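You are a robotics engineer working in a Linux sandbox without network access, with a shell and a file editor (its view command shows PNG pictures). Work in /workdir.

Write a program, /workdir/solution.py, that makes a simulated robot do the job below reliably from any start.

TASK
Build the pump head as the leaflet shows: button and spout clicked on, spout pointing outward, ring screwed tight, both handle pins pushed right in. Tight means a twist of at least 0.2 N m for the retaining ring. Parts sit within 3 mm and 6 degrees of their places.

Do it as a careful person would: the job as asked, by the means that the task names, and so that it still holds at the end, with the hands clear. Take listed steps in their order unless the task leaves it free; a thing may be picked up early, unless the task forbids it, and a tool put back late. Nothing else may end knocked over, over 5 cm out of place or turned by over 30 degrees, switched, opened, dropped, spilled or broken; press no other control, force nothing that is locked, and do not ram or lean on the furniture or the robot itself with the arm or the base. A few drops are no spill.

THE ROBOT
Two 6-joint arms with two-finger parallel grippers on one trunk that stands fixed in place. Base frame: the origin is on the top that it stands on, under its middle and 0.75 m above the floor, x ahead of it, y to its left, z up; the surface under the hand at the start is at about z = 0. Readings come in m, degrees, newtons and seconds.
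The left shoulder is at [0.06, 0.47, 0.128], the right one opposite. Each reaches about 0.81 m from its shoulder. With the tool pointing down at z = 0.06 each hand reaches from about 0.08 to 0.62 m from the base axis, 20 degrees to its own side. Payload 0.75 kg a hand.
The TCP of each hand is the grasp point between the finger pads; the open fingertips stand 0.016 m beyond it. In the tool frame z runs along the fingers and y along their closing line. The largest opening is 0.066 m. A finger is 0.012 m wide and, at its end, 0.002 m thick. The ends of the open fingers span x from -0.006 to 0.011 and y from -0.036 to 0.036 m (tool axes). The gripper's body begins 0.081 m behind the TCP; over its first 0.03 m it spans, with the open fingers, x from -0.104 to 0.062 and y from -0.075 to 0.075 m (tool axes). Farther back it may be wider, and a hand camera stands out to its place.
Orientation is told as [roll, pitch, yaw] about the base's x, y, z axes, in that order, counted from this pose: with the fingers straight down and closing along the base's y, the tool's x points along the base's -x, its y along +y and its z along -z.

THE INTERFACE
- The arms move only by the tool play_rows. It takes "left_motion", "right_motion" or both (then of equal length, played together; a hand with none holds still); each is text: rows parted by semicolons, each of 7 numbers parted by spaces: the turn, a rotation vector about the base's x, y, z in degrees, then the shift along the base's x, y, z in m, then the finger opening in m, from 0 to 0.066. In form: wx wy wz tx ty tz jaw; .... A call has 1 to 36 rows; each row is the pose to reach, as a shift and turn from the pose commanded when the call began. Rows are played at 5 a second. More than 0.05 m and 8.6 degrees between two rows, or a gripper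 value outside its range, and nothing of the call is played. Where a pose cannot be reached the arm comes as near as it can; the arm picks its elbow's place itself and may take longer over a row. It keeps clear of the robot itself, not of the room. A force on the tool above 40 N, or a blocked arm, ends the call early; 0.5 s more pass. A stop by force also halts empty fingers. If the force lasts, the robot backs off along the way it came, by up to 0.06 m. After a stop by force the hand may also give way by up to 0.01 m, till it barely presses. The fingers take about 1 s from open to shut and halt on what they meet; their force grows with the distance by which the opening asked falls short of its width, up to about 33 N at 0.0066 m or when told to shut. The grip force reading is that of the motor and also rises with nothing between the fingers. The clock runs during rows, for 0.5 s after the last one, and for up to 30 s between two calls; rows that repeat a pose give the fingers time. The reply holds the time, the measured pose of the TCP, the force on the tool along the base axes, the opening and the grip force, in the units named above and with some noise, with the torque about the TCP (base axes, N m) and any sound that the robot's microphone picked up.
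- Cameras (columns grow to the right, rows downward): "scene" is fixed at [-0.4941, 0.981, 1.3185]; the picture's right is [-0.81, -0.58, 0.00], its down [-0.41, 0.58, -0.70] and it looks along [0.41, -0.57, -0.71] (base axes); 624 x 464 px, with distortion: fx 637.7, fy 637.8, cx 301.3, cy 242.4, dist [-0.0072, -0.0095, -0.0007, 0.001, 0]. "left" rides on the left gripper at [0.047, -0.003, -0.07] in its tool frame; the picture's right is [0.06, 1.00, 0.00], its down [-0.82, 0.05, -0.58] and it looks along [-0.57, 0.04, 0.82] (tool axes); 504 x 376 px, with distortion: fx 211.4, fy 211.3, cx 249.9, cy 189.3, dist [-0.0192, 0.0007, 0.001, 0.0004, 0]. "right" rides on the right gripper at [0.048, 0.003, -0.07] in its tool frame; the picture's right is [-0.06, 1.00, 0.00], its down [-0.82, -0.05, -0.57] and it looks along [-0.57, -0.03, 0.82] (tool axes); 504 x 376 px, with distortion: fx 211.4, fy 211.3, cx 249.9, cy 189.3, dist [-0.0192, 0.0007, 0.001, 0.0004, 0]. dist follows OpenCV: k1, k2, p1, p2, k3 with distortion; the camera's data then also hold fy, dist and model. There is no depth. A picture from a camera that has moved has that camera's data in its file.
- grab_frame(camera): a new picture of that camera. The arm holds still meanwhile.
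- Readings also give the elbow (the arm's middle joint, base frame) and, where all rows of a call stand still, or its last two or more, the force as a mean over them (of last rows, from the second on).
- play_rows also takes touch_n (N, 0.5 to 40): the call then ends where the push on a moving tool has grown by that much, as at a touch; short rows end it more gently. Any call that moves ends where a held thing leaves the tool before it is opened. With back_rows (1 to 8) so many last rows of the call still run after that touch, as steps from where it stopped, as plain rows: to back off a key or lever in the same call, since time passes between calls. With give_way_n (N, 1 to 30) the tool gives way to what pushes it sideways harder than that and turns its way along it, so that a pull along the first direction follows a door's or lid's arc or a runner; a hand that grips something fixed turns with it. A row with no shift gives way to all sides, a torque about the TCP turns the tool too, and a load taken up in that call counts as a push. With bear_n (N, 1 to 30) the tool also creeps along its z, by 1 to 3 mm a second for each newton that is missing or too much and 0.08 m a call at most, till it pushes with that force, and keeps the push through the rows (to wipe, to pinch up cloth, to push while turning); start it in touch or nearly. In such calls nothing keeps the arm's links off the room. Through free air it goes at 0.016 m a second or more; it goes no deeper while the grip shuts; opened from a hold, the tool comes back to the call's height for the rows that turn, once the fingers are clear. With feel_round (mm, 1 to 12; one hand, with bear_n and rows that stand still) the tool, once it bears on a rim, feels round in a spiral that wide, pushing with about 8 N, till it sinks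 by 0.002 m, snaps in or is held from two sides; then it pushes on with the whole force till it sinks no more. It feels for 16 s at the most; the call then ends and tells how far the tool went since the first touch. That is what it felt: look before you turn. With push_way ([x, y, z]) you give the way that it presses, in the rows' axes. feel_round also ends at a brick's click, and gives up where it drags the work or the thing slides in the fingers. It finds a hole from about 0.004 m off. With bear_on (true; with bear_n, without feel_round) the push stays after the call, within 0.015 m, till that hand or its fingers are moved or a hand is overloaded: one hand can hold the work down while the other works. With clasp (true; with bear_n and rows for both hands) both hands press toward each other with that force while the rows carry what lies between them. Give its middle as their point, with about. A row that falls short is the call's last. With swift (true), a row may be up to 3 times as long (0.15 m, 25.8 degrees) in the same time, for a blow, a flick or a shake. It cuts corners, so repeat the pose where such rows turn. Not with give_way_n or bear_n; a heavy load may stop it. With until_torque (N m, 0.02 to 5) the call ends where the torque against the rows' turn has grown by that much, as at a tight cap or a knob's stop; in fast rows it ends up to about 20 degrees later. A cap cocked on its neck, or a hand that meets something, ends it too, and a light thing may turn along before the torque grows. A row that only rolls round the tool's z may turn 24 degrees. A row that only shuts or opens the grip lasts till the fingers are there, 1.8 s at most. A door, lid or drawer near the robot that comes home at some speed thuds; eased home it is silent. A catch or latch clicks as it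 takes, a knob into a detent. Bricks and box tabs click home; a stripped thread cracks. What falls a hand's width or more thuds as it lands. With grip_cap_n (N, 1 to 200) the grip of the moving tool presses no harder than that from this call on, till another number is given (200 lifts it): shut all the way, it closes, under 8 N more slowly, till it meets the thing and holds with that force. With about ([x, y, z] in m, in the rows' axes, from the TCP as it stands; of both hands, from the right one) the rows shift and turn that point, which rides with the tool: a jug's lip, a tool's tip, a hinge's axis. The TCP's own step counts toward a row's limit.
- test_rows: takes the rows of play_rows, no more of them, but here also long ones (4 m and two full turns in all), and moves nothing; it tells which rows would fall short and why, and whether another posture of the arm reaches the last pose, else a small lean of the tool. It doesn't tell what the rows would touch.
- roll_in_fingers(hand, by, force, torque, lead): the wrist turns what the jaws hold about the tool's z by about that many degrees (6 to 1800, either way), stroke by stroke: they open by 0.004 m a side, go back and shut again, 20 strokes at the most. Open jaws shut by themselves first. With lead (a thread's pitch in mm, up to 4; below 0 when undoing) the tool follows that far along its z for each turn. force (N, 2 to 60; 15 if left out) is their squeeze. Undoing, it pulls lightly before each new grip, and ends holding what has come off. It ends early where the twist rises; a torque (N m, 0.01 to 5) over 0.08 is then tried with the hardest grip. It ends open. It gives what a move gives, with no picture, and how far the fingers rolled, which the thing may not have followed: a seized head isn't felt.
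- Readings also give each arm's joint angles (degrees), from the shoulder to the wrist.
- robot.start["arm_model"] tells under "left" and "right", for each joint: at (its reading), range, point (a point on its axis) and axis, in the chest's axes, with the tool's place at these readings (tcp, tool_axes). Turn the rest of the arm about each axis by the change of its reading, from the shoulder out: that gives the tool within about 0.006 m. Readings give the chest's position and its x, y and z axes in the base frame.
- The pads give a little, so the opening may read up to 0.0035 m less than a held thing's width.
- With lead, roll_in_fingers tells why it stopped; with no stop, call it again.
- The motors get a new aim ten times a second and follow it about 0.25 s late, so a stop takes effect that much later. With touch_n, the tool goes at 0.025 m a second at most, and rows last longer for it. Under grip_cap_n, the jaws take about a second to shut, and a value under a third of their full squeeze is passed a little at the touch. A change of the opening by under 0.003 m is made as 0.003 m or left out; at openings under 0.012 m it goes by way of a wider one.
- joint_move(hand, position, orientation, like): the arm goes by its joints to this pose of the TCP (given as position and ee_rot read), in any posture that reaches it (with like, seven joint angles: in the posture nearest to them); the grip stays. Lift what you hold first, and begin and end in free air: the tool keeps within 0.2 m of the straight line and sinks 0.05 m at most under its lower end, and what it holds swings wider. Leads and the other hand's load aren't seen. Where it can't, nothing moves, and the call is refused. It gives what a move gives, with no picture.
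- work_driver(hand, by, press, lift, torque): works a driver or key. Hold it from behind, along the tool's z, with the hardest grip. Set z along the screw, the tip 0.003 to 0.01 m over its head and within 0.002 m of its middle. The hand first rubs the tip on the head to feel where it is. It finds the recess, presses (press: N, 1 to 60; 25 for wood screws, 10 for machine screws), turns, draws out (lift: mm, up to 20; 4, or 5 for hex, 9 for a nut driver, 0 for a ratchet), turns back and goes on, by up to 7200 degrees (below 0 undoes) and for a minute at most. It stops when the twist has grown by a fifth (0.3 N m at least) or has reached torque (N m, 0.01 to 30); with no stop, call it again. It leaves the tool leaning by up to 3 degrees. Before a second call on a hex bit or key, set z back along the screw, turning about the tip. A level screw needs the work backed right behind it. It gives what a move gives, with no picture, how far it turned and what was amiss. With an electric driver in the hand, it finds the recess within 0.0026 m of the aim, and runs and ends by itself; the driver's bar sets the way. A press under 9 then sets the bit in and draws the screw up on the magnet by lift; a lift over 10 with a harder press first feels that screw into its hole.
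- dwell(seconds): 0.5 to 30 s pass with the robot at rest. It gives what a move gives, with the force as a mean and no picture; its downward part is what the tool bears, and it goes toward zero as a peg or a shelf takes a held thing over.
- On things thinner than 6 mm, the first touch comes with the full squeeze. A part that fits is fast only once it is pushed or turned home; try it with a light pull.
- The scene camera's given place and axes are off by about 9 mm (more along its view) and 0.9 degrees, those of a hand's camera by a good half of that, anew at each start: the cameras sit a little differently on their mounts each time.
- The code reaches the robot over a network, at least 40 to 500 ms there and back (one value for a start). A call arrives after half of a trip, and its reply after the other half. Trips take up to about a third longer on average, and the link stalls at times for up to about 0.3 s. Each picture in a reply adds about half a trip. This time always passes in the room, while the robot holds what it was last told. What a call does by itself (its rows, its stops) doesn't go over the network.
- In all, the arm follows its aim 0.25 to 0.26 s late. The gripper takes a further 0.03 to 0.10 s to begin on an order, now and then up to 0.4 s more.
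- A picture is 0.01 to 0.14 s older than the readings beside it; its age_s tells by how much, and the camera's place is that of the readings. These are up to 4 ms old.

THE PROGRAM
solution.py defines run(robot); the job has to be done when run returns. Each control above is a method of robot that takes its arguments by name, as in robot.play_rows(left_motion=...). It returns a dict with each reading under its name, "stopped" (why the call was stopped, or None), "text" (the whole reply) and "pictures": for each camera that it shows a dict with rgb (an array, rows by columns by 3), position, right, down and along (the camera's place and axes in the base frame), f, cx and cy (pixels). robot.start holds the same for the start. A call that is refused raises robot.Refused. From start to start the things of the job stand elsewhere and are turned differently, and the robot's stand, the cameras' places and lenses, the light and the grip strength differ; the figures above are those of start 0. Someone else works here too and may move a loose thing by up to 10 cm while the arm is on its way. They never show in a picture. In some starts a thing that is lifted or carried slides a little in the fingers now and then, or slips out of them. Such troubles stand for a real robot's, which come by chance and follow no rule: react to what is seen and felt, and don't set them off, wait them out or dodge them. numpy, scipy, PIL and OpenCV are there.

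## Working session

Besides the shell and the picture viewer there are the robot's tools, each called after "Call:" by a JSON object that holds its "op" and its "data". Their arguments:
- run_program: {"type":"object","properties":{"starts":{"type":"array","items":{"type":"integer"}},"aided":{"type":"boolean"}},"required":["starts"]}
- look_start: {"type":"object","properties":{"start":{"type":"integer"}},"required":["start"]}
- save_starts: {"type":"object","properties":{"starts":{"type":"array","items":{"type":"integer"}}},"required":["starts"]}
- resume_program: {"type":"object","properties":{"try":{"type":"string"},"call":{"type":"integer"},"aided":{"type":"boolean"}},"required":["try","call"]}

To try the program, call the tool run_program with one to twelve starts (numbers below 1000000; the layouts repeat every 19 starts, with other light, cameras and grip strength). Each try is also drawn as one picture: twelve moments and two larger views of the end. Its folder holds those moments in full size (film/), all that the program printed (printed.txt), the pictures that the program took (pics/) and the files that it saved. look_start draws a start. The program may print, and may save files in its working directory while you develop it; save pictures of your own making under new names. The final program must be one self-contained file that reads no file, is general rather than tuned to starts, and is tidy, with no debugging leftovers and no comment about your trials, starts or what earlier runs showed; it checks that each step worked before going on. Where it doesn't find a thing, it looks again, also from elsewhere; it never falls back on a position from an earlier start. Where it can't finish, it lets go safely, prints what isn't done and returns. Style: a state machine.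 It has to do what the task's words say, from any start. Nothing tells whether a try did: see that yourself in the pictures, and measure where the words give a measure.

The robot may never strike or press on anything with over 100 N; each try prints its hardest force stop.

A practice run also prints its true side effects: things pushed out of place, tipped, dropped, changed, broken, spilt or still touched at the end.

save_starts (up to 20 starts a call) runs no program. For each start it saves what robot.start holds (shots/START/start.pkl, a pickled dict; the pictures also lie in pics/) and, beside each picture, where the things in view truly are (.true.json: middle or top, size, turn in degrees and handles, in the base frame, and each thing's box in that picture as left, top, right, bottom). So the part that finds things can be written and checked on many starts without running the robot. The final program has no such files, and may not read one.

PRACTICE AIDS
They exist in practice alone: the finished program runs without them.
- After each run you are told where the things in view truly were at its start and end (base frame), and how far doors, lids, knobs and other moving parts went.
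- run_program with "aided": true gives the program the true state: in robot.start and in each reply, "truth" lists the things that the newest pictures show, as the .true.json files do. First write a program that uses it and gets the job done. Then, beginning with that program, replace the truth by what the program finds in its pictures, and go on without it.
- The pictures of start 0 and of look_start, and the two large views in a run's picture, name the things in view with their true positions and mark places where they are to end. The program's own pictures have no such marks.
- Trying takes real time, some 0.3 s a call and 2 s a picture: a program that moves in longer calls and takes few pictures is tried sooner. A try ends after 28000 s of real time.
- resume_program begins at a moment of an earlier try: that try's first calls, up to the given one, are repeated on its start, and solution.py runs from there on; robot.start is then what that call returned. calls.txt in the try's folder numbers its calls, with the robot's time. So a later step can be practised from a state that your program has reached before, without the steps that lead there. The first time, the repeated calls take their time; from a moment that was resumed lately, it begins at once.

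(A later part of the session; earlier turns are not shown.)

```bash
cd /workdir; cat src/00_head.py src/10_poses.py src/20_mesh.py src/30_models.py
```

```text
"""Builds the pump head with two soft arms, guided by their hand cameras.

Poses are 4 x 4 matrices in the base frame, in metres. Models and offsets are written in millimetres.
"""
import collections
import functools
import itertools
import re

import cv2
import numpy as np
from scipy.spatial import cKDTree
from scipy.spatial.transform import Rotation

MM = 0.001
DEG = np.pi / 180
EX, EY, EZ = np.eye(3)
UNITS = np.repeat([MM, DEG], 3)
# ---------------------------------------------------------------------------------------------- poses

def unit(v):
    return v / np.maximum(np.linalg.norm(v, axis=-1, keepdims=True), 1e-12)


def exp_turn(v):
    return cv2.Rodrigues(np.array(v, float))[0]


def log_turn(R):
    v = np.array([R[2, 1] - R[1, 2], R[0, 2] - R[2, 0], R[1, 0] - R[0, 1]]) / 2
    sin, cos = np.sqrt(v @ v), (R[0, 0] + R[1, 1] + R[2, 2] - 1) / 2
    if cos < -0.99:
        return Rotation.from_matrix(R).as_rotvec()
    return v * (np.arctan2(sin, cos) / sin if sin > 1e-12 else 1)


def pose(R=np.eye(3), p=(0, 0, 0)):
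    M = np.eye(4)
    M[:3, :3], M[:3, 3] = R, p
    return M


def shift(x=0.0, y=0.0, z=0.0):
    """A shift given in millimetres."""
    return pose(p=(x * MM, y * MM, z * MM))


def turn(axis, degrees):
    return pose(exp_turn(axis * degrees * DEG))


def inverse(M):
    return pose(M[:3, :3].T, -M[:3, :3].T @ M[:3, 3])


def apply(M, points):
    return np.asarray(points) @ M[:3, :3].T + M[:3, 3]


def nudge(M, d):
    """The pose M shifted by d[:3] and turned about its own origin by the rotation vector d[3:]."""
    return pose(exp_turn(d[3:]) @ M[:3, :3], M[:3, 3] + d[:3])


def gap(A, B):
    """The nudge that takes pose B to pose A."""
    return np.concatenate([A[:3, 3] - B[:3, 3], log_turn(A[:3, :3] @ B[:3, :3].T)])


def heading(v):
    return np.arctan2(v[1], v[0]) / DEG


def angle(a, b):
    return np.arccos(np.clip(unit(a) @ unit(b), -1, 1)) / DEG


def distance(A, B):
    """How far apart the origins of two poses are, in millimetres."""
    return np.linalg.norm(A[:3, 3] - B[:3, 3]) / MM


def cheapest(costs, extra):
    """The least of some costs, once extra(k), which is slow and never below 0, is added; and its number k."""
    best = np.inf, None
    for k in np.argsort(costs):
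        if costs[k] >= best[0]:
            break
        best = min(best, (costs[k] + extra(k), k), key=first)
    return best


def first(option):
    return option[0]


def grid(*spans):
    """All points of a regular grid about the origin; each span is (reach, step)."""
    axes = [np.arange(-int(reach / step), int(reach / step) + 1) * step for reach, step in spans]
    return np.stack(np.meshgrid(*axes, indexing='ij'), -1).reshape(-1, len(spans))
# --------------------------------------------------------------------------------------------- meshes

def skin(loops):
    """A closed mesh (corners, triangles) over a stack of loops."""
    loops = np.asarray(loops, float)
    m, n = loops.shape[:2]
    i, j = np.meshgrid(np.arange(m - 1), np.arange(n), indexing='ij')
    a, b, k = (i * n + j).ravel(), (i * n + (j + 1) % n).ravel(), np.arange(1, n - 1)
    faces = [np.c_[a, b, b + n], np.c_[a, b + n, a + n], np.c_[0 * k, k + 1, k], np.c_[0 * k, k, k + 1] + (m - 1) * n]
    return loops.reshape(-1, 3), np.vstack(faces)


def circle(radius, n):
    a = np.arange(n) * 2 * np.pi / n
    return np.c_[np.cos(a), np.sin(a), 0 * a] * radius * (1 + (np.pi / n) ** 2 / 3)


def lathe(profile, n=24, at=(0, 0, 0), about=np.eye(4)):
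    """A solid of revolution; the profile lists (radius, height) from the bottom round the outside."""
    corners, faces = skin([circle(r, n) + [0, 0, z] for r, z in profile])
    return corners @ about[:3, :3].T + at, faces


def hoop(profile, n=32):
    corners, faces = lathe(profile + profile[:1], n)
    return corners[:-n], faces[:-2 * (n - 2)] % (len(corners) - n)


def box(x0, x1, y0, y1, z0, z1):
    (x0, x1), (y0, y1) = sorted((x0, x1)), sorted((y0, y1))
    return skin([[(x0, y0, z), (x1, y0, z), (x1, y1, z), (x0, y1, z)] for z in (z0, z1)])


def sweep(path, section, side):
    """A section carried along a path, with its second axis kept along side."""
    path = np.asarray(path, float)
    d = unit(np.diff(path, axis=0))
    along = unit(np.vstack([d[:1], d[:-1] + d[1:], d[-1:]]))
    across = np.cross(side, along) / np.sum(along * np.vstack([d, d[-1:]]), 1)[:, None]
    return skin([p + np.outer(section[:, 0], a) + np.outer(section[:, 1], side) for p, a in zip(path, across)])


def arc(centre, radius, start, end, n):
    a = np.linspace(start, end, n) * DEG
    return np.c_[np.cos(a), np.sin(a)] * radius + centre


class Shape:
    """Painted meshes with their convex edges and with points strewn over their surface."""

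    def __init__(self, **painted):
        self.painted = painted
        pieces = [(PAINTS.index(paint), V, F) for paint, meshes in painted.items() for V, F in meshes]
        starts = np.cumsum([0] + [len(V) for _, V, _ in pieces])
        self.corners = np.vstack([V for _, V, _ in pieces]) * MM
        self.faces = np.vstack([F + start for (_, _, F), start in zip(pieces, starts)])
        self.paint = np.concatenate([np.full(len(F), paint) for paint, _, F in pieces])
        a, b, c = self.corners[self.faces].transpose(1, 0, 2)
        cross = np.cross(b - a, c - a)
        self.normals = unit(cross)
        self.centre = (self.corners.min(0) + self.corners.max(0)) / 2
        self.radius = np.linalg.norm(self.corners - self.centre, axis=1).max()

        edges = np.stack([self.faces, np.roll(self.faces, -1, 1)], 2).reshape(-1, 2)
        order = np.lexsort((edges[:, 0] < edges[:, 1], edges.max(1), edges.min(1)))
        edges, sides = edges[order][1::2], (order // 3).reshape(-1, 2)[:, ::-1]
        n1, n2 = self.normals[sides[:, 0]], self.normals[sides[:, 1]]
        cos = np.sum(n1 * n2, 1)
        convex = np.sum(np.cross(n1, n2) * (self.corners[edges[:, 1]] - self.corners[edges[:, 0]]), 1) > 0
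        keep = convex & (cos < 0.9999)
        self.edges, self.sides, self.sharp = edges[keep], sides[keep], cos[keep] < 0.75
        self.glossy = self.paint[self.sides[:, 0]] == PAINTS.index('gloss')
        self.topside = np.maximum(n1, n2)[keep, 2] > 0.5

        area = np.cumsum(np.linalg.norm(cross, axis=1))
        n = max(300, int(area[-1] / 2 / (3.5 * MM) ** 2))
        self.dot_face = np.searchsorted(area, (np.arange(n) + 0.5) * area[-1] / n)
        self.few = np.linspace(0, n - 1, 140).astype(int)
        u, v = (np.arange(n)[:, None] * [0.7548777, 0.5698403] % 1).T
        weights = np.c_[1 - np.sqrt(u), np.sqrt(u) * (1 - v), np.sqrt(u) * v]
        self.dots = np.einsum('ij,ijk->ik', weights, self.corners[self.faces[self.dot_face]])

    def joined(self, others):
        """This shape with others, each at its pose."""
        painted = {paint: list(meshes) for paint, meshes in self.painted.items()}
        for shape, M in others:
            for paint, meshes in shape.painted.items():
                painted.setdefault(paint, []).extend((apply(M, V * MM) / MM, F) for V, F in meshes)
        return Shape(**painted)

    def triangles(self, M):
        return apply(M, self.corners)[self.faces]

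    def on_edges(self, edge, t):
        """Points at the fractions t of the given edges, and the edges' directions."""
        a, b = self.corners[self.edges[edge, 0]], self.corners[self.edges[edge, 1]]
        return a + t[:, None] * (b - a), unit(b - a)
# --------------------------------------------------------------------------------------------- models

PAINTS = ['black', 'gloss', 'slate', 'grey', 'white', 'steel', 'red', 'orange', 'yellow', 'green']


def finger(side):
    """A finger in the tool's frame when the grip is shut."""
    loops = []
    for z, bulge in ((-80, 0), (-60, 5), (-53, 7), (-47, 6), (-41, 3.2), (-37, 0), (16, 0)):
        d = 16 - z
        far, near, outer = -1.9 - 0.36 * min(d, 72), 7.9 + 0.2 * min(d, 72) + bulge, 2 + 0.43 * min(d, 60)
        loop = np.array([(far, 0.1 * d, z), (near, 0.12 * d, z), (near, outer, z), (far, outer, z)])
        loops.append((loop * [1, side, 1])[::side])
    return Shape(black=[skin(loops)])


FINGERS = {side: finger(side) for side in (1, -1)}
HAND_BOXES = np.array([[(28, -26, -101), (78, 26, -58)], [(-104, -75, -200), (62, 75, -81)]])   # camera, body
HAND_BODY = Shape(black=[box(*ends.T.ravel()) for ends in HAND_BOXES])


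@functools.lru_cache(8)
def hand(opening):
    return HAND_BODY.joined([(shape, shift(y=side * opening / 2)) for side, shape in FINGERS.items()])


@functools.lru_cache(8)
def hand_dots(opening):
    dots = hand(opening).dots
    return np.vstack([dots[::12], dots[dots[:, 2] > -0.03]])


def housing():
    body = lathe([(56, 0), (56, 25.2), (53.9, 27.3), (40.1, 27.3), (40.1, 43.8), (38.3, 45.6), (26.7, 45.6), (26.7, 54),
                  (24.7, 54), (24.7, 14), (8.5, 14), (8.5, 25.8), (4.2, 25.8), (4.2, 14)], 40)
    socket = lathe([(11.7, 16), (11.7, 30), (5, 30), (5, 18)], 20, (64.2, 0, 0))
    pieces = [body, socket, box(50, 74.8, -11, 11, 10.6, 16.8), box(-74.4, -50, -15.2, 15.2, 9, 25.9)]
    for s in (1, -1):
        pieces += [box(-9.1, 9.1, 38.5 * s, 41 * s, 25, 44), box(10.3, 14.7, 42 * s, 51.5 * s, 25, 35.4)]
    return Shape(gloss=pieces)


def handle():
    path = np.vstack([(9.7, 47.7), arc((-45.6, 23.4), 24.3, 90, 180, 7),
                      arc((-45.6, -23.4), 24.3, 180, 270, 7), (9.7, -47.7)])
    section = np.array([(-6.3, 0), (6.3, 0), (6.3, 14.4), (-6.3, 14.4)])
    holes = [lathe([(2.6, 41.35), (2.6, 54.05)], 12, (0, 0, 7.8), turn(EX, 90 * s)) for s in (1, -1)]
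    return Shape(slate=[sweep(np.c_[path, np.zeros(len(path))], section, EZ)] + holes)


def spout():
    path = np.vstack([(0, 26.8), arc((32.5, 15), 11.8, 90, 19, 6), (46.9, 9.4)])
    hub = lathe([(4.7, 0), (4.7, 11.2), (8.4, 11.2), (8.4, 31.5), (7.3, 34), (4.9, 35)], 16)
    return Shape(black=[hub], steel=[sweep(np.insert(path, 1, 0, 1), circle(4.3, 12), EY)])


def tray():
    posts = [lathe([(7, 7), (7, 21.2), (3, 21.2), (3, 9)], 16, (-35.1, -75.1, 0)),
             lathe([(8.8, 7), (8.8, 17)], 16, (-35.1, -10, 0)),
             lathe([(11, 7), (11, 21.5), (5.1, 21.5), (5.1, 9)], 20, (-12, 65, 0)), box(-42, -31.7, 59, 71, 7, 29.7)]
    posts += [box(36 + 2.5 * s, 36 + 7.5 * s, y - 2, y + 2, 7, 18) for y in (-66, -51, 9, 24) for s in (1, -1)]
    return Shape(grey=[box(-70, 70, -110, 110, 0, 8)], white=posts)


SHAPES = {
    'housing': housing(), 'handle': handle(), 'spout': spout(), 'tray': tray(),
    'valve': Shape(orange=[lathe([(2.6, 0), (2.6, 13), (8.2, 13), (8.2, 14.6), (4.9, 14.6), (4.9, 34)], 16)]),
    'spring': Shape(steel=[hoop([(11.5, 0), (11.5, 34), (10.1, 34), (10.1, 0)], 20)]),
    'bellows': Shape(white=[lathe([(23.9, 0), (23.9, 37.7), (5.5, 37.7), (5.5, 46)], 32)]),
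    'button': Shape(red=[lathe([(23.9, 0), (23.9, 1.5), (20.9, 1.5), (19.6, 18)], 32)]),
    'ring': Shape(grey=[hoop([(29.9, 0), (29.8, 19), (21, 19), (21, 17.4), (28, 17.4), (28, 0)])]),
    'pin': Shape(steel=[lathe([(1.3, 0), (2.3, 1.5), (2.3, 25)], 12)],
                 yellow=[lathe([(6.2, 24.2), (6.2, 34.4), (3.5, 34.7)], 16)]),
}
```

```bash
cd /workdir; cat src/40_views.py src/50_fit.py
```

```text
# ------------------------------------------------------------------------------------------- pictures

MAT = 0.65                                                   # the mat is greener than this
CELL = 2 * MM
PLAN = np.stack(np.meshgrid(np.arange(-0.14, 0.72, CELL), np.arange(-0.7, 0.7, CELL), indexing='ij'), -1)


def ramp(x, low, high):
    return np.clip((x - low) / (high - low), 0, 1)


def camera_pose(picture):
    u, _, v = np.linalg.svd(np.array([picture['right'], picture['down'], picture['along']]).T)
    return pose(u @ v, picture['position'])


class View:
    """One picture of a hand camera, freed of its distortion, with its edges and what covers it."""

    def __init__(self, picture):
        self.size = np.array(picture['rgb'].shape[1::-1])
        self.focal = np.array([picture['f'], picture.get('fy', picture['f'])])
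        self.middle = np.array([picture['cx'], picture['cy']])
        self.lens = np.vstack([np.c_[np.diag(self.focal), self.middle], EZ])
        maps = cv2.initUndistortRectifyMap(self.lens, np.array(picture.get('dist', np.zeros(5)), float), None,
                                           self.lens, self.size.tolist(), cv2.CV_32FC1)
        self.rgb = cv2.remap(picture['rgb'], *maps, cv2.INTER_CUBIC, borderMode=cv2.BORDER_REPLICATE)
        self.cover(np.zeros((0, 3, 3)))

    def cover(self, triangles):
        """Notes the camera-frame triangles of the hand, and masks them in the picture."""
        self.covers, self.free = triangles, self.beside(triangles)
        View.edge_field.cache_clear()

    def beside(self, triangles):
        """1 where the picture is clear of some camera-frame triangles and of its own border, else 0."""
        mask = np.ones(self.rgb.shape[:2], np.uint8)
        for corners in self.project(triangles[triangles[..., 2].min(1) > 0.004]).clip(-4000, 4000).round():
            cv2.fillConvexPoly(mask, corners.astype(np.int32), 0)
        return cv2.erode(mask, np.ones((7, 7), np.uint8), borderValue=0, borderType=cv2.BORDER_CONSTANT)

    def project(self, points):
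        return points[..., :2] / np.maximum(points[..., 2:], 1e-4) * self.focal + self.middle

    def inside(self, uv):
        return ((uv > 3) & (uv < self.size - 4)).all(-1)

    def steepness(self):
        """For each pixel, the steepness of its ray: 1 straight down, 0 for a level or rising ray."""
        x, y = (np.float32((np.arange(n) - c) / f) for n, c, f in zip(self.size, self.middle, self.focal))
        a, b, c = np.float32(-self.camera.value[2, :3])
        return np.maximum(a * x + b * y[:, None] + c, 0) / np.sqrt(x ** 2 + y[:, None] ** 2 + 1)

    def tones(self):
        """The smoothed picture on a square-root scale, which evens out light and shade."""
        return np.sqrt(cv2.GaussianBlur(self.rgb.astype(np.float32), (0, 0), 0.7) + 4)

    @functools.lru_cache(5)
    def slopes(self):
        """The colour gradients along the columns and the rows, and their usual size on plain ground."""
        tones = self.tones()
        gx, gy = (cv2.Sobel(tones, -1, dx, 1 - dx, scale=0.125) for dx in (1, 0))
        return gx, gy, float(np.median(np.linalg.norm(gx[::4, ::4], axis=2)))

    @functools.lru_cache(8)
    def edge_field(self, blur):
        """Edge direction (as a doubled angle) times edge strength, spread over blur pixels."""
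        gx, gy, noise = self.slopes()
        xx, yy, xy = (np.einsum('ijk,ijk->ij', a, b) for a, b in ((gx, gx), (gy, gy), (gx, gy)))
        field = np.dstack([xx - yy, 2 * xy]) / (xx + yy + (0.12 + 3 * noise) ** 2)[..., None]
        return cv2.GaussianBlur(field, (0, 0), blur) * (1 + 0.5 * blur) * self.free[..., None]

    @functools.lru_cache(20)
    def paints(self):
        """How well each pixel suits each paint, from 0 to 255. Bare steel is told by its many edges."""
        hue = hues(self.tones())
        mat = (hue[..., 1] > MAT) & (self.free > 0)
        level = np.percentile(hue[..., 0][mat] if mat.any() else hue[..., 0], 30)
        light, green, warm = cv2.split(hue * np.float32([1, 8, 8] / level))
        hot = ramp(warm, 1.6, 2.6)
        plain = ramp(green, 1, 0.5) * (1 - hot)
        busy = cv2.GaussianBlur(np.linalg.norm(self.edge_field(0.5), axis=2), (0, 0), 2)
        suits = dict(black=plain * ramp(light, 1, 0.7), gloss=plain * ramp(light, 1.2, 0.8),
                     slate=plain * ramp(abs(light - 0.95), 0.55, 0.3),
                     grey=plain * ramp(light, 0.7, 0.95), white=plain * ramp(light, 0.85, 1.15),
                     steel=ramp(busy, 0.1, 0.5) * ramp(green, 1.5, 0.9) * (1 - hot), red=hot * ramp(green, -1.3, -1.9),
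                     orange=hot * ramp(abs(green + 0.95), 1.1, 0.6), yellow=hot * ramp(green, -0.3, 0.2),
                     green=1 - plain - hot)
        return (np.dstack([suits[paint] for paint in PAINTS]) * 255).astype(np.uint8)

    def solid(self, points):
        """For camera-frame points, from -1 where the picture shows the mat to 1 where it does not."""
        return 1 - sample(self.paints()[..., PAINTS.index('green')], self.project(points)) / 127.5

    def plan(self, image, height):
        """An image of this view, laid on the level plane at a height."""
        cell = np.array([[0, CELL, PLAN[0, 0, 0]], [CELL, 0, PLAN[0, 0, 1]], [0, 0, height], [0, 0, 1]])
        return cv2.warpPerspective(image, self.lens @ inverse(self.camera.value)[:3] @ cell, PLAN.shape[1::-1],
                                   flags=cv2.INTER_LINEAR | cv2.WARP_INVERSE_MAP)

    def edge_peaks(self, uv, normal, reach):
        """Offsets and strengths of the edges that cross the normals within reach pixels of uv."""
        gx, gy, noise = self.slopes()
        steps = np.arange(-reach - 1, reach + 1.01, 0.5)
        at = uv[:, None] + steps[:, None] * normal[:, None]
        gx, gy, nx, ny = sample(gx, at), sample(gy, at), normal[:, 0, None, None], normal[:, 1, None, None]
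        across = cv2.GaussianBlur(np.linalg.norm(gx * nx + gy * ny, axis=2), (3, 1), 0)
        along = np.linalg.norm(gx * ny - gy * nx, axis=2)
        a, b, c = across[:, :-2], across[:, 1:-1], across[:, 2:]
        offset = steps[1:-1] + 0.25 * (a - c) / np.minimum(a - 2 * b + c, -1e-6)
        strength = np.maximum(b - 0.7 * along[:, 1:-1] - 1.5 * noise, 0) * ((b >= a) & (b > c))
        return np.where(strength > 0, offset, 0), strength / (strength + 0.15 + 2 * noise)

    def normals(self, points, directions):
        """Where camera-frame edge points lie in the picture, and the edges' normals there."""
        uv = self.project(points)
        d = unit(self.project(points + 1e-4 * directions) - uv)
        return uv, np.stack([d[..., 1], -d[..., 0]], -1)

    def shows(self, points, triangles):
        """Which camera-frame points are in the picture and behind neither the hands nor the triangles."""
        seen = (points[:, 2] > 0.015) & self.inside(self.project(points))
        seen[seen] = ~hidden(points[seen], np.vstack([self.covers] + triangles))
        return seen

    def outline(self, shape, M, others=(), spacing=2.5):
        """The visible edge points of a shape at camera-frame pose M: edge, place on it, whether on a contour."""
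        corners = apply(M, shape.corners)
        front = np.sum(shape.normals * (inverse(M)[:3, 3] - shape.corners[shape.faces[:, 0]]), 1)[shape.sides] > 0
        contour = front[:, 0] != front[:, 1]
        edge = np.flatnonzero((contour | front[:, 0] & shape.sharp) & (corners[shape.edges, 2].max(1) > 0.02))
        a, b = corners[shape.edges[edge, 0]], corners[shape.edges[edge, 1]]
        length = np.minimum(np.linalg.norm(self.project(a) - self.project(b), axis=1), 500) / spacing
        ends = np.r_[0, np.cumsum(length)]
        at = np.arange(0.5, ends[-1], max(1, ends[-1] / 1800))
        k = np.searchsorted(ends, at) - 1
        t = (at - ends[k]) / length[k]
        seen = self.shows(a[k] + t[:, None] * (b - a)[k], [corners[shape.faces], *others])
        return edge[k[seen]], t[seen], contour[edge[k[seen]]]

    def support(self, points, directions, shifts, blur):
        """The edge evidence under camera-frame edge points for each camera-frame shift."""
        _, normal = self.normals(points, directions)
        field = sample(self.edge_field(blur), self.project(points + shifts[:, None]))
        nx, ny = normal.T
        return field[..., 0] * (nx * nx - ny * ny) + field[..., 1] * 2 * nx * ny


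def hidden(points, triangles, slack=1.2 * MM):
    """Which points lie behind some triangles, as seen from the origin."""
    a, b, c = triangles.transpose(1, 0, 2)
    normal = np.cross(b - a, c - a)
    depth = np.sum(normal * a, 1)
    a, b, c, normal, depth = (x[depth < 0].astype(np.float32) for x in (a, b, c, normal, depth))
    near = (points - slack * unit(points)).astype(np.float32)
    behind = near @ normal.T < depth
    for p, q in ((a, b), (b, c), (c, a)):
        behind &= near @ np.cross(p, q).T <= 0
    return behind.any(1)


def hues(tones):
    """Lightness, greenness and warmth (red against blue) of square-root tones."""
    return tones @ np.float32([[1 / 3, -0.65, 1], [1 / 3, 1, 0], [1 / 3, -0.35, -1]])


def sample(image, uv):
    return cv2.remap(image, uv.astype(np.float32), None, cv2.INTER_LINEAR)
# ---------------------------------------------------------------------------- fitting models to edges

MOST = 100                                                   # pixels; a longer outline tells no more than this


class Node:
    """A pose that an adjustment may change."""
    size = 6
    step = staticmethod(nudge)

    def __init__(self, value, free=True):
        self.value, self.free, self.spread = value.copy(), free, np.zeros((self.size, self.size))


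class Numbers(Node):
    """Plain numbers that an adjustment may change."""
    step = staticmethod(np.add)

    def __init__(self, values):
        self.size = len(values)
        super().__init__(np.array(values, float))


WORLD = Node(np.eye(4), free=False)


class Sight:
    """A shape, placed on a node by an offset, as one view shows it. With no weight it only covers others."""

    def __init__(self, view, shape, node, offset=np.eye(4), weight=1.0, camera=None, choose=None, most=np.inf):
        self.view, self.shape, self.node, self.offset, self.weight = view, shape, node, offset, weight
        self.camera, self.choose, self.most = camera or view.camera, choose, most
        self.count, self.score = 0, 0.0

    def pose(self):
        return inverse(self.camera.value) @ self.node.value @ self.offset

    def trace(self, others, spacing=2.5):
        """Takes the edge points that should be visible now; returns their directions.

        The walls of a glossy thing mirror the mat, so there only the edges of its upper faces are trusted."""
        self.edge, self.t, contour = self.view.outline(self.shape, self.pose(), others, spacing)
        self.points, directions = self.shape.on_edges(self.edge, self.t)
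        self.clear = np.where(self.shape.glossy[self.edge], self.shape.topside[self.edge], contour)
        self.trust = np.where(self.clear, 1, 0.4)
        if self.choose:
            self.trust = self.trust * self.choose(self.points, contour)
        self.trust = self.trust / max(1, self.trust.sum() * spacing / self.most)
        self.count = self.trust.sum()
        return directions

    def upper_dots(self, others, most=200):
        """The visible dots on the shape's upward faces, in the camera's frame."""
        shape, M = self.shape, self.pose()
        k = np.flatnonzero(shape.normals[shape.dot_face] @ (self.node.value @ self.offset)[2, :3] > 0.4)
        k = k[::1 + len(k) // most]
        points = apply(M, shape.dots[k])
        return points[self.view.shows(points, [shape.triangles(M), *others])]

    def paint_marks(self, others):
        """How well the picture suits the paint at each visible dot of the shape, but for those on glossy walls."""
        shape, M = self.shape, self.pose()
        faces, points = shape.dot_face[shape.few], apply(M, shape.dots[shape.few])
        seen = self.view.shows(points, [shape.triangles(M), *others])
        seen &= (shape.paint[faces] != PAINTS.index('gloss')) | (shape.normals[faces, 2] > 0.5)
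        columns, rows = self.view.project(points[seen]).round().astype(int).T
        return self.view.paints()[rows, columns, shape.paint[faces[seen]]] / 255

    def search(self, others, reach):
        M, directions = self.pose(), self.trace(others)
        if self.count:
            self.uv, self.normal = self.view.normals(apply(M, self.points), directions @ M[:3, :3].T)
            self.offsets, self.strengths = self.view.edge_peaks(self.uv, self.normal, reach)

    def equations(self, width):
        """The least-squares term of the edge points, each matched with its likeliest edge."""
        P = apply(self.pose(), self.points)
        misses = self.offsets - np.sum((self.view.project(P) - self.uv) * self.normal, 1)[:, None]
        liking = self.strengths / (1 + (misses / width) ** 2)
        best = np.arange(len(P)), liking.argmax(1)
        miss = misses[best]
        weight = self.weight * self.trust * liking[best] / (1 + (miss / width) ** 2) / (1 + width ** 2)
        self.score = float(self.trust @ (self.strengths[best] * np.exp(-0.8 * miss ** 2)) / self.count)
        n = self.normal * self.view.focal
        pull = np.c_[n, -np.sum(n * P[:, :2], 1) / P[:, 2]] / P[:, 2:] @ self.camera.value[:3, :3].T
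        world = apply(self.camera.value, P)
        nodes = [node for node in (self.node, self.camera) if node.free]
        slopes = [np.c_[pull, np.cross(world - n.value[:3, 3], pull)] * (1 if n is self.node else -1) for n in nodes]
        return nodes, np.hstack(slopes) if nodes else None, miss, weight


class Tie:
    """Something known beforehand: misses(), in standard deviations, should be small."""

    def __init__(self, nodes, misses):
        self.nodes, self.misses = [node for node in nodes if node.free], misses

    def slopes(self):
        now, columns = self.misses(), []
        for node in self.nodes:
            value = node.value
            for step in np.eye(node.size) * 1e-6:
                node.value = node.step(value, step)
                columns.append((now - self.misses()) / 1e-6)
            node.value = value
        return np.array(columns).reshape(-1, len(now)).T


def tie(node, M, sigma, on=WORLD):
    """The node stands at pose M in the frame of another; sigma is in mm and degrees, in that frame's axes."""
    return Tie([node, on], lambda: gap(inverse(on.value) @ node.value, M) / (UNITS * sigma))


def solve(terms):
    """One least-squares step; each term holds free nodes, slopes, misses and weights."""
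    nodes = list(dict.fromkeys(node for term in terms for node in term[0]))
    ends = np.cumsum([0] + [node.size for node in nodes])
    place = {node: np.arange(start, start + node.size) for node, start in zip(nodes, ends)}
    normal, right = np.eye(ends[-1]) * 1e-3, np.zeros(ends[-1])
    for group, slopes, misses, weights in terms:
        if group:
            k = np.concatenate([place[node] for node in group])
            normal[np.ix_(k, k)] += (slopes.T * weights) @ slopes
            right[k] += slopes.T @ (weights * misses)
    spread = np.linalg.inv(normal)
    step = spread @ right
    for node, k in place.items():
        node.value, node.spread = node.step(node.value, step[k]), spread[np.ix_(k, k)]


def adjust(sights, ties=(), reaches=(4, 2, 2)):
    """Moves all free nodes till the shapes' edges lie on the pictures' edges and the ties are kept."""
    for reach in reaches:
        for sight, others in covering(sights):
            sight.search(others, reach)
        slopes = [t.slopes() for t in ties]
        for width in np.maximum(reach * np.array([0.6, 0.35, 0.2, 0.2]), 0.5):
            solve([s.equations(width) for s in sights if s.weight and s.count]
                  + [(t.nodes, slope, t.misses(), 1) for t, slope in zip(ties, slopes)])


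def improve(sights, ties, search, margin, judges):
    """Adjusts anew after a search; keeps the outcome only if the judging sights score better by a margin."""
    poses, score = {node: node.value for s in sights for node in (s.node, s.camera)}, mean_score(judges)
    scores = {sight: (sight.score, sight.count) for sight in sights}
    search()
    adjust(sights, ties)
    GAIN.append(mean_score(judges) - score)
    if mean_score(judges) > score + margin:
        return True
    for node in poses:
        node.value = poses[node]
    for sight in sights:
        sight.score, sight.count = scores[sight]
    return False

GAIN = []
MARGIN = [0.1]
BLUR = [0.7]
TIP = [2]


def covering(sights):
    """Each sight that has weight, with the triangles of the other shapes that may cover it in its view."""
    poses = [s.pose() for s in sights]
    centres = np.array([apply(M, s.shape.centre) for s, M in zip(sights, poses)])
    sizes = np.arcsin(np.minimum([s.shape.radius for s in sights] / np.linalg.norm(centres, axis=1), 1))
    near = np.arccos(np.clip(unit(centres) @ unit(centres).T, -1, 1)) < sizes + sizes[:, None]
    for sight, row in zip(sights, near):
        if sight.weight:
            yield sight, [s.shape.triangles(M) for s, M, close in zip(sights, poses, row)
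                          if close and s.view is sight.view and s is not sight]


def mean_score(sights):
    return sum(s.score * s.count for s in sights) / (sum(s.count for s in sights) + 1e-9)
```

```bash
cd /workdir; cat src/55_search.py src/60_kinematics.py src/65_eye.py
```

```text
# ------------------------------------------------------------------------------------ finding the parts

SOLID = 0.15                                                 # the weight of a thing's area against its edges
LAYERS = (4 + 8 * np.arange(7)) * MM
UPSIDE_DOWN, ON_SIDE = turn(EX, 180), turn(EY, 90)
RESTS = {                                                    # the ways in which each part can lie
    'tray': [np.eye(4)], 'housing': [np.eye(4)], 'handle': [np.eye(4)],
    'bellows': [np.eye(4), ON_SIDE, turn(EY, 156)], 'ring': [np.eye(4), UPSIDE_DOWN],
    'button': [np.eye(4), UPSIDE_DOWN], 'valve': [np.eye(4), UPSIDE_DOWN, turn(EY, 73), turn(EY, 99)],
    'pin': [ON_SIDE, turn(EY, 80), UPSIDE_DOWN], 'spout': [np.eye(4), turn(EX, 90), turn(EX, -90)],
    'spring': [np.eye(4), ON_SIDE],
}
CRADLES = {                                                  # where the tray is shaped to hold a part
    'pin': [shift(36, y, 16) @ turn(EX, 90) for y in (-46.5, 28.5)], 'valve': [shift(-35, -75, 9)],
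    'spout': [shift(-12, 65, 10.5) @ turn(EZ, 180)], 'spring': [shift(-35, -10, 8)],
}
ROBOT = [(0, 0, 0.05), (0.045, 0.47, 0.105), (0.045, -0.47, 0.105)]   # its three feet: x, y, radius
ROUND = {'valve', 'spring', 'bellows', 'button', 'ring', 'pin'}


class Thing(Node):
    """The tray or a part, where it was last seen."""

    def __init__(self, kind, M=np.eye(4), shape=None):
        super().__init__(M)
        self.kind, self.shape, self.score = kind, shape or SHAPES[kind], 0.0
        self.lost, self.searches, self.misses = True, 0, 0
        self.mirages = collections.deque(maxlen=2)           # the last places at which a close look did not find it

    def centre(self):
        return apply(self.value, self.shape.centre)

    def dots(self):
        return apply(self.value, self.shape.dots)

    def spun(self, degrees):
        """Its pose if it were turned about the upright through its middle."""
        middle = self.value[:3, 3] if self.kind == 'housing' else self.centre()
        return pose(p=middle) @ turn(EZ, degrees) @ pose(p=-middle) @ self.value

    def lowest(self):
        return apply(self.value, self.shape.corners)[:, 2].min()

    def resting(self, loose=10, sinking=0.7):
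        """The tie that keeps it near where it is, and level on the mat if it stands there on a flat side."""
        level = pose(exp_turn(np.cross(self.value[:3, 2], EZ) * np.sign(self.value[2, 2]))) @ self.value
        level[:3, 3] = self.value[:3, 3]
        if abs(self.value[2, 2]) < 0.99 or self.kind == 'spout':
            return tie(self, self.value.copy(), [loose, loose, 4, 8, 8, 15])
        on_mat = self.lowest() < (15 if self.shape.radius > 0.04 else 4) * MM
        level[2, 3] -= apply(level, self.shape.corners)[:, 2].min() * on_mat
        return tie(self, level, [loose, loose, sinking if on_mat else 4, 0.4, 0.4, 15])


def cells(points):
    """The rows and columns of the plan's cells under some points."""
    index = np.round((points[..., :2] - PLAN[0, 0]) / CELL).astype(int)
    return tuple(np.moveaxis(np.clip(index, 0, np.array(PLAN.shape[:2]) - 1), -1, 0))


def disc(radius):
    return cv2.getStructuringElement(cv2.MORPH_ELLIPSE, (2 * int(radius / CELL) + 1,) * 2)


def footprint(thing):
    """1 in the plan's cells under a thing, else 0."""
    outline = cv2.convexHull(np.stack(cells(apply(thing.value, thing.shape.corners))[::-1], 1).astype(np.int32))
    return cv2.fillConvexPoly(np.zeros(PLAN.shape[:2], np.uint8), outline, 1)


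def layers(views, paints, known, heights=LAYERS):
    """How well each cell of each layer suits each of the paints, by all views in which no known thing hides it."""
    total = np.zeros((len(heights),) + PLAN.shape[:2] + (len(paints) + 1,), np.float32)
    for view in views:
        C = inverse(view.camera.value)
        hiding = [t.shape.triangles(C @ t.value)[(t.shape.paint == PAINTS.index('white')) | (t.kind != 'tray')]
                  for t in known]
        weight = view.beside(np.vstack([view.covers] + hiding)) * ramp(view.steepness(), 0.45, 1) ** 2
        image = np.dstack([view.paints()[..., paints] * weight[..., None], 255 * weight])
        for layer, height in zip(total, heights):
            layer += view.plan(image, height)
    return (total[..., :-1] + 3) / (total[..., -1:] + 10)


def open_ground(views, known):
    """1 in the cells that are not under the robot, the leaflet or anything else large and unknown."""
    blocked = (layers(views, [PAINTS.index('green')], [], [0])[0, ..., 0] < 0.5).astype(np.uint8)
    for thing in known:
        blocked &= 1 - footprint(thing)
    blocked = cv2.morphologyEx(blocked, cv2.MORPH_OPEN, np.ones((61, 61), np.uint8))
    for x, y, radius in ROBOT:
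        blocked[np.hypot(*(PLAN - [x, y]).T).T < radius] = 1
    return 1 - blocked


def guesses(kind, views, known, allowed):
    """For each way to lie, the poses at which a part's paints best fill its shape and end at its outline."""
    shape = SHAPES[kind]
    paints, paint = np.unique(shape.paint[shape.dot_face], return_inverse=True)
    volume = layers(views, paints, known)
    steps = np.array(volume.strides) // volume.itemsize
    likely = (volume[..., np.bincount(paint).argmax()] > 0.35).any(0).astype(np.uint8)
    places = cv2.dilate(likely, disc(0.04 if kind in ('handle', 'ring', 'spout') else 0.01)) & allowed
    stride = 4 if kind == 'tray' else 2 if shape.radius > 0.02 else 1
    rows, columns = np.array(np.nonzero(places[::stride, ::stride])) * stride
    raised = sum((footprint(t)[rows, columns] for t in known if t.kind == 'tray'), 0 * rows)
    spots = np.c_[PLAN[rows, columns], raised * 8 * MM]
    flat = np.c_[raised, rows, columns] @ steps[:3]
    for rest in RESTS[kind] if len(rows) else []:
        spins, poses, scores = 1 if kind in ROUND and abs(rest[2, 2]) > 0.99 else 24, [], []
        for yaw in np.arange(spins) * 360 / spins:
            M = turn(EZ, yaw) @ rest
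            M[:3, 3] = -apply(M, shape.centre) * [1, 1, 0] - apply(M, shape.corners)[:, 2].min() * EZ
            inner = apply(M, shape.dots)
            halo = inner + 9 * MM * unit(shape.normals[shape.dot_face] @ M[:3, :3].T * [1, 1, 0])
            clear = shape.few[cKDTree(inner[:, :2]).query(halo[shape.few, :2])[0] > 7 * MM]
            filled = []
            for points, k in ((inner, shape.few), (halo, clear)):
                layer = np.abs(points[k, 2:] - LAYERS[:-1]).argmin(1)
                offsets = np.c_[layer, np.round(points[k, :2] / CELL).astype(int), paint[k]] @ steps
                filled.append(volume.take(flat[:, None] + offsets, mode='clip').mean(1))
            poses.append(M)
            scores.append(filled[0] - 0.8 * filled[1])
        scores, yaws = np.array(scores), np.arange(spins) * 360 / spins
        for _ in range(6 if spins == 1 or shape.radius > 0.04 else 14):
            i, j = np.unravel_index(scores.argmax(), scores.shape)
            yield scores[i, j], pose(p=spots[j]) @ poses[i]
            alike = abs((yaws - yaws[i] + 180) % 360 - 180) < 25
            scores[np.ix_(alike, np.linalg.norm(spots - spots[j], axis=1) < 0.6 * shape.radius)] = -1


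def find(sought, views, known, allowed, hints=()):
    """The likeliest place of a thing, tried against the pictures' edges; None if there is none."""
    kind = sought.kind
    free = allowed * np.prod([1 - footprint(t) for t in known if t.kind not in ('tray', 'handle')], 0, np.uint8)
    trials = [(0.2 * filling - 0.08 * (kind != 'spout' and abs(M[2, 2] - RESTS[kind][0][2, 2]) > 0.3), M)
              for filling, M in guesses(kind, views, known, free)]
    trials += [(0.15, tray.value @ M) for tray in known if tray.kind == 'tray' for M in CRADLES.get(kind, [])]
    trials += [(0.05, M) for M in hints]
    tried, fitted, excluded = [], [], [*sought.mirages, *(t.centre() for t in known if t.kind == kind)]
    for liking, M in trials:
        thing = Thing(kind, M, sought.shape)
        sights = sights_of(thing, views, known)
        if sights and all(np.linalg.norm(spot - thing.centre()) > 0.012 for spot in excluded):
            shifts = grid((6, 1.5), (6, 1.5), (3 * (kind in ('pin', 'spout')), 3)) * MM
            tried.append((slide(sights, [M], shifts) + liking, liking, sights))
    for _, liking, sights in sorted(tried, key=lambda t: -t[0])[:6]:
        thing = sights[0].node
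        tilt, low = angle(thing.value[:3, 2], EZ), thing.lowest() * (thing.lowest() > 14 * MM)
        adjust(sights, [thing.resting()], (5, 3, 2))
        thing.score = mean_score(sights)
        odd = ramp(abs(thing.lowest() - low - 5 * MM) / MM, 6.5, 12) + ramp(abs(angle(thing.value[:3, 2], EZ) - tilt), 12, 22)
        fitted.append((thing.score + liking - 0.3 * odd, thing))
        thing.notes = 0, fitted[-1][0]
    find.last = [t for _, t in sorted(fitted, key=lambda t: -t[0])]
    return max(fitted, key=lambda t: t[0])[1] if fitted else None


def fixed(node):
    return Node(node.value, free=False)


def sights_of(thing, views, others, most=4):
    """The sights of a thing in the nearest views that show it, followed by those of what may cover it there."""
    def seen(view):
        uv = view.project(apply(inverse(view.camera.value), thing.dots()[thing.shape.few]))
        return sample(view.free, uv[None]).mean() / np.linalg.norm(view.camera.value[:3, 3] - thing.centre())

    views = sorted((view for view in views if seen(view) > 1), key=lambda view: -seen(view))[:most]
    near = [t for t in others if t is not thing and np.linalg.norm(t.centre() - thing.centre()) < 0.1 + t.shape.radius]
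    return [Sight(view, t.shape, t, weight=float(t is thing), camera=fixed(view.camera))
            for t in [thing] + near for view in views]


def slide(sights, poses, shifts, riders=(), blur=1.5):
    """Puts the first sight's node at the pose and shift that the pictures support best; returns that support.

    Other nodes may ride along with the shift."""
    node, best = sights[0].node, (-np.inf, None, None)
    for node.value in poses:
        support, count = np.zeros(len(shifts)), 10
        for sight, others in covering(sights):
            way = (sight.node in [node, *riders]) - (sight.camera in riders)
            if way:
                M, moves = sight.pose(), way * shifts @ sight.camera.value[:3, :3]
                directions, dots, k = sight.trace(others, spacing=4), sight.upper_dots(others, 60), sight.clear
                if sight.trust[k].sum():
                    edges = apply(M, sight.points[k]), directions[k] @ M[:3, :3].T
                    support += sight.view.support(*edges, moves, blur) @ sight.trust[k]
                    count += sight.trust[k].sum()
                    if len(dots):
                        support += SOLID * sight.trust[k].sum() * (sight.view.solid(dots + moves[:, None]).mean(1) - 1)
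        best = max(best, (support.max() / count, node.value, pose(p=shifts[support.argmax()])), key=first)
    node.value = best[1]
    for moved in [node, *riders]:
        moved.value = best[2] @ moved.value
    return best[0]


def orient(sights):
    """Turns the pump about its axis till the upper faces of all that juts out of it lie least on bare mat."""
    pump, scores = sights[0].node, np.zeros(120)
    shape, poses = pump.shape, [pump.value @ turn(EZ, 3 * k) for k in range(len(scores))]
    dots = shape.dots[(shape.normals[shape.dot_face, 2] > 0.5) & (np.hypot(*shape.dots[:, :2].T) > 57 * MM)]
    for sight, others in covering(sights):
        for k, M in enumerate(inverse(sight.camera.value) @ poses):
            points = apply(M, dots)
            seen = sight.view.shows(points, [shape.triangles(M), *others])
            scores[k] += sight.view.solid(points[None])[0] @ seen
    pump.value = poses[scores.argmax()]


def bundle(views, things, reaches=(5, 3, 2)):
    """Fits the things, the cameras and the joints' errors to all views at once."""
    sights = []
    for view, thing in itertools.product(views, things):
        centre = apply(inverse(view.camera.value), thing.centre())
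        if np.linalg.norm(centre) < 0.45 and angle(centre, EZ) < 62:
            sights.append(Sight(view, thing.shape, thing))
    eyes = dict.fromkeys(view.eye for view in views)
    ties = [view.eye.hold(view, [0.7, 0.7, 0.7, 0.12, 0.12, 0.12]) for view in views]
    ties += [eye.usual_errors() for eye in eyes] + [thing.resting(30) for thing in things]
    ties += [tie(eye.mount, eye.fingers_mount, [0.3, 0.3, 0.5, 0.25, 0.25, 0.25]) for eye in eyes]
    adjust(sights, ties, reaches)
    return mean_score(sights)
# ----------------------------------------------------------------------------------------- kinematics

SIDES = {'left': 1, 'right': -1}
SHOULDER = np.array([0.06, 0.47, 0.128])
UPPER_ARM, UPPER_BEND, FOREARM, HAND = 0.3059, 11.23 * DEG, 0.3, 0.1997
LOWEST = np.array([-60, -60, 20, -100, 12, -168]) * DEG
HIGHEST = np.array([75.3, 66, 160, 100, 122, 168]) * DEG     # the first joint is held up by the robot's body
DOWN = pose(np.diag([-1.0, 1.0, -1.0]))


def about_y(a):
    c, s = np.cos(a), np.sin(a)
    return np.array([[c, 0, s], [0, 1, 0], [-s, 0, c]])


def about_z(a):
    c, s = np.cos(a), np.sin(a)
    return np.array([[c, -s, 0], [s, c, 0], [0, 0, 1]])


def forward(side, q):
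    """The tool's pose at the joint angles q."""
    swing = about_z(-side * q[0])
    fore = swing @ about_y(q[1] + q[2])
    R = fore @ about_z(-side * q[3]) @ about_y(q[4]) @ about_z(-side * q[5])
    elbow = SHOULDER * [1, side, 1] + UPPER_ARM * swing @ about_y(q[1] + UPPER_BEND)[:, 2]
    return pose(R, elbow + FOREARM * fore[:, 2] + HAND * R[:, 2])


def backward(side, M):
    """The joint angles for one or many tool poses, the elbow up and the wrist bent down; NaN if out of reach."""
    x, y, z = (M[..., :3, 3] - HAND * M[..., :3, 2] - SHOULDER * [1, side, 1]).T
    cos = (x * x + y * y + z * z - UPPER_ARM ** 2 - FOREARM ** 2) / (2 * UPPER_ARM * FOREARM)
    swing, bend = np.arctan2(y, x), np.arccos(np.where(abs(cos) < 1, cos, np.nan))
    lift = np.arctan2(np.hypot(x, y), z) - np.arctan2(FOREARM * np.sin(bend), UPPER_ARM + FOREARM * cos)
    s, c, S, C = np.sin(swing), np.cos(swing), np.sin(lift + bend), np.cos(lift + bend)
    W = np.einsum('ij...,...jk->ik...', [[c * C, s * C, -S], [-s, c, 0 * s], [c * S, s * S, C]], M[..., :3, :3])
    return np.array([-side * swing, lift - UPPER_BEND, bend + UPPER_BEND, -side * np.arctan2(W[1, 2], W[0, 2]),
                     np.arccos(np.clip(W[2, 2], -1, 1)), -side * np.arctan2(W[2, 1], -W[2, 0])]).T


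def levers(q):
    """How hard gravity loads the shoulder, the elbow, the forearm's roll and the wrist; 1 is about the most."""
    q = q.T
    upper, fore = np.sin(q[1] + UPPER_BEND), q[1] + q[2]
    hand = np.sin(fore) * np.cos(q[4]) + np.cos(fore) * np.sin(q[4]) * np.cos(q[3])
    elbow = 0.8 * np.sin(fore) + 0.2 * hand
    roll = -np.sin(fore) * np.sin(q[4]) * np.sin(q[3])
    wrist = np.sin(fore) * np.cos(q[4]) * np.cos(q[3]) + np.cos(fore) * np.sin(q[4])
    return np.array([0 * roll, 0.6 * upper + 0.45 * elbow, elbow, roll, wrist, 0 * roll]).T


def polar(side, swing, reach, height, twist=0, lean=0):
    """A tool pose told from the shoulder: swung toward the middle, leaning outward, twisted about itself."""
    outward = pose(p=SHOULDER * [1, side, 0]) @ turn(EZ, -side * swing) @ shift(reach, 0, height)
    return outward @ turn(EY, -lean) @ turn(EZ, side * twist) @ DOWN


def jacobian(side, q, point=np.eye(4)):
    """How a pose that rides with the tool moves with each joint."""
    M = forward(side, q) @ point
    return np.array([gap(forward(side, q + step) @ point, M) / 1e-6 for step in np.eye(6) * 1e-6]).T
# ---------------------------------------------------------------------------------------- calibration

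def read_pose(reading, name):
    R = Rotation.from_euler('xyz', reading[name + '_ee_rot'], degrees=True).as_matrix()
    return pose(R @ DOWN[:3, :3], reading[name + '_position'])


class Eye:
    """A hand camera with what is known of its mount and of how far its arm's joints are off their readings."""

    def __init__(self, name, start):
        self.name, self.side = name, SIDES[name]
        self.given_mount = inverse(read_pose(start, name)) @ camera_pose(start['pictures'][name])
        self.mount, self.fingers_mount = Node(self.given_mount), self.given_mount
        self.errors = Numbers(np.zeros(10))

    def true_joints(self, q):
        return q + self.errors.value[:6] + np.r_[0, self.errors.value[6:], 0] * levers(q)

    def tool(self, q):
        """Where the tool truly is at the joint readings q."""
        return forward(self.side, self.true_joints(q))

    def view(self, picture, q, opening):
        view = View(picture)
        view.eye, view.q, view.opening, view.camera = self, q, opening, Node(self.camera(q))
        self.cover(view)
        return view

    def camera(self, q):
        return self.tool(q) @ self.mount.value

    def cover(self, view):
        view.cover(np.vstack([s.shape.triangles(s.pose()) for s in self.finger_sights(view)]))

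    def finger_sights(self, view):
        def slim_part(points, contour):
            x, y, z = points.T / MM
            return contour & ((z > -32) | (z > -50) & (x < -10) & (abs(y) < 9))
        return [Sight(view, shape, WORLD, shift(y=side * view.opening / 2), camera=self.mount, choose=slim_part)
                for side, shape in FINGERS.items()]

    def find_mount(self, views):
        """Finds how the camera sits on the hand from the fingers' outlines."""
        sights = [sight for view in views for sight in self.finger_sights(view)]
        for view in views:
            view.cover(np.zeros((0, 3, 3)))
        shifts, support = grid((13, 1), (13, 1), (13, 1.5)) * MM, 0
        for sight in sights:
            M, directions = sight.pose(), sight.trace([], spacing=6)
            k = sight.trust > 0
            support += sight.view.support(apply(M, sight.points[k]), directions[k] @ M[:3, :3].T, shifts, 2).mean(1)
        self.mount.value = self.mount.value @ pose(p=-shifts[support.argmax()])
        adjust(sights, [tie(self.mount, self.given_mount, [5, 5, 5, 0.35, 0.35, 0.35])], (5, 3, 2))
        self.fingers_mount = self.mount.value
        for view in views:
            self.cover(view)
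        return mean_score(sights)

    def hold(self, view, sigma):
        """The tie that keeps a view's camera near where the arm's joints put it."""
        def misses():
            return gap(view.camera.value @ inverse(self.mount.value), self.tool(view.q)) / (UNITS * sigma)
        return Tie([view.camera, self.errors, self.mount], misses)

    def usual_errors(self):
        return Tie([self.errors], lambda: self.errors.value / DEG / [1, 1, 1, 2.5, 1.8, 2.5, 0.4, 0.4, 0.3, 0.3])


def landmarks(views, reach, half=9):
    """Spots that look alike in the plans of two views: the views' numbers, the rays, how alike, whether bare mat."""
    size, found = half + reach, []
    plans = [view.plan(hues(view.tones()) * np.float32([0.4, 1.5, 1]), 0) for view in views]
    seen = [view.plan(view.free * (view.steepness() > 0.5), 0) for view in views]
    whole = [cv2.erode(mask, np.ones((2 * half - 3,) * 2, np.uint8)) for mask in seen]
    for i, plan in enumerate(plans):
        corner = sum(cv2.cornerMinEigenVal(channel, 11) for channel in cv2.split(plan)) * whole[i]
        peaks = (corner == cv2.dilate(corner, np.ones((13, 13)))) & (corner > 0)
        for r, c in np.argwhere(peaks[size:-size, size:-size]) + size:
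            patch = plan[r - half:r + half + 1, c - half:c + half + 1]
            for j in (j for j in range(i + 1, len(views)) if seen[j][r, c]):
                around = plans[j][r - size:r + size + 1, c - size:c + size + 1]
                _, alike, _, (dc, dr) = cv2.minMaxLoc(cv2.matchTemplate(around, patch, cv2.TM_CCOEFF_NORMED))
                r2, c2 = r + dr - reach, c + dc - reach
                if alike > 0.7 and 0 < min(dr, dc) and max(dr, dc) < 2 * reach and whole[j][r2, c2]:
                    ends = (i, PLAN[r, c]), (j, PLAN[r2, c2])
                    rays = [apply(inverse(views[k].camera.value), [*at, 0]) for k, at in ends]
                    found.append(((i, j), rays, alike, patch[..., 1].min() > 1.5 * MAT))
    return [np.array(column) for column in zip(*found)]


def line_up(views):
    """Finds the joints' errors: they have to bring each landmark to one place in all views."""
    eyes = list(dict.fromkeys(view.eye for view in views))

    def misses():
        cameras = np.array([view.eye.camera(view.q) for view in views])[which] / MM
        slope = np.einsum('nkij,nkj->nki', cameras[..., :3, :3], rays)
        slope = slope[..., :2] / slope[..., 2:]
        places = cameras[..., :2, 3] + slope * (np.where(bare, 0, 11)[:, None, None] - cameras[..., 2, 3:])
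        apart, parallax = places[:, 0] - places[:, 1], np.where(bare, 0, 4)[:, None] * (slope[:, 0] - slope[:, 1])
        rise = -np.sum(apart * parallax, 1) / (np.sum(parallax ** 2, 1) + 1)
        return np.c_[apart + rise[:, None] * parallax, rise]

    for reach, widths in ((28, (50, 35, 25, 18, 12, 9, 6)), (9, (8, 5, 3, 3))):
        which, rays, alike, bare = landmarks(views, reach)
        for width in widths:
            weights = np.sqrt(ramp(alike, 0.6, 0.9)) / (1 + np.sum(misses() ** 2, 1) / width ** 2) / min(width, 6)
            ties = [Tie([eye.errors for eye in eyes], lambda: (misses() * weights[:, None]).ravel())]
            solve([(t.nodes, t.slopes(), t.misses(), 1) for t in ties + [eye.usual_errors() for eye in eyes]])
        for view in views:
            view.camera.value = view.eye.camera(view.q)
    return np.sum(np.linalg.norm(misses(), axis=1) < 3), len(which)
```

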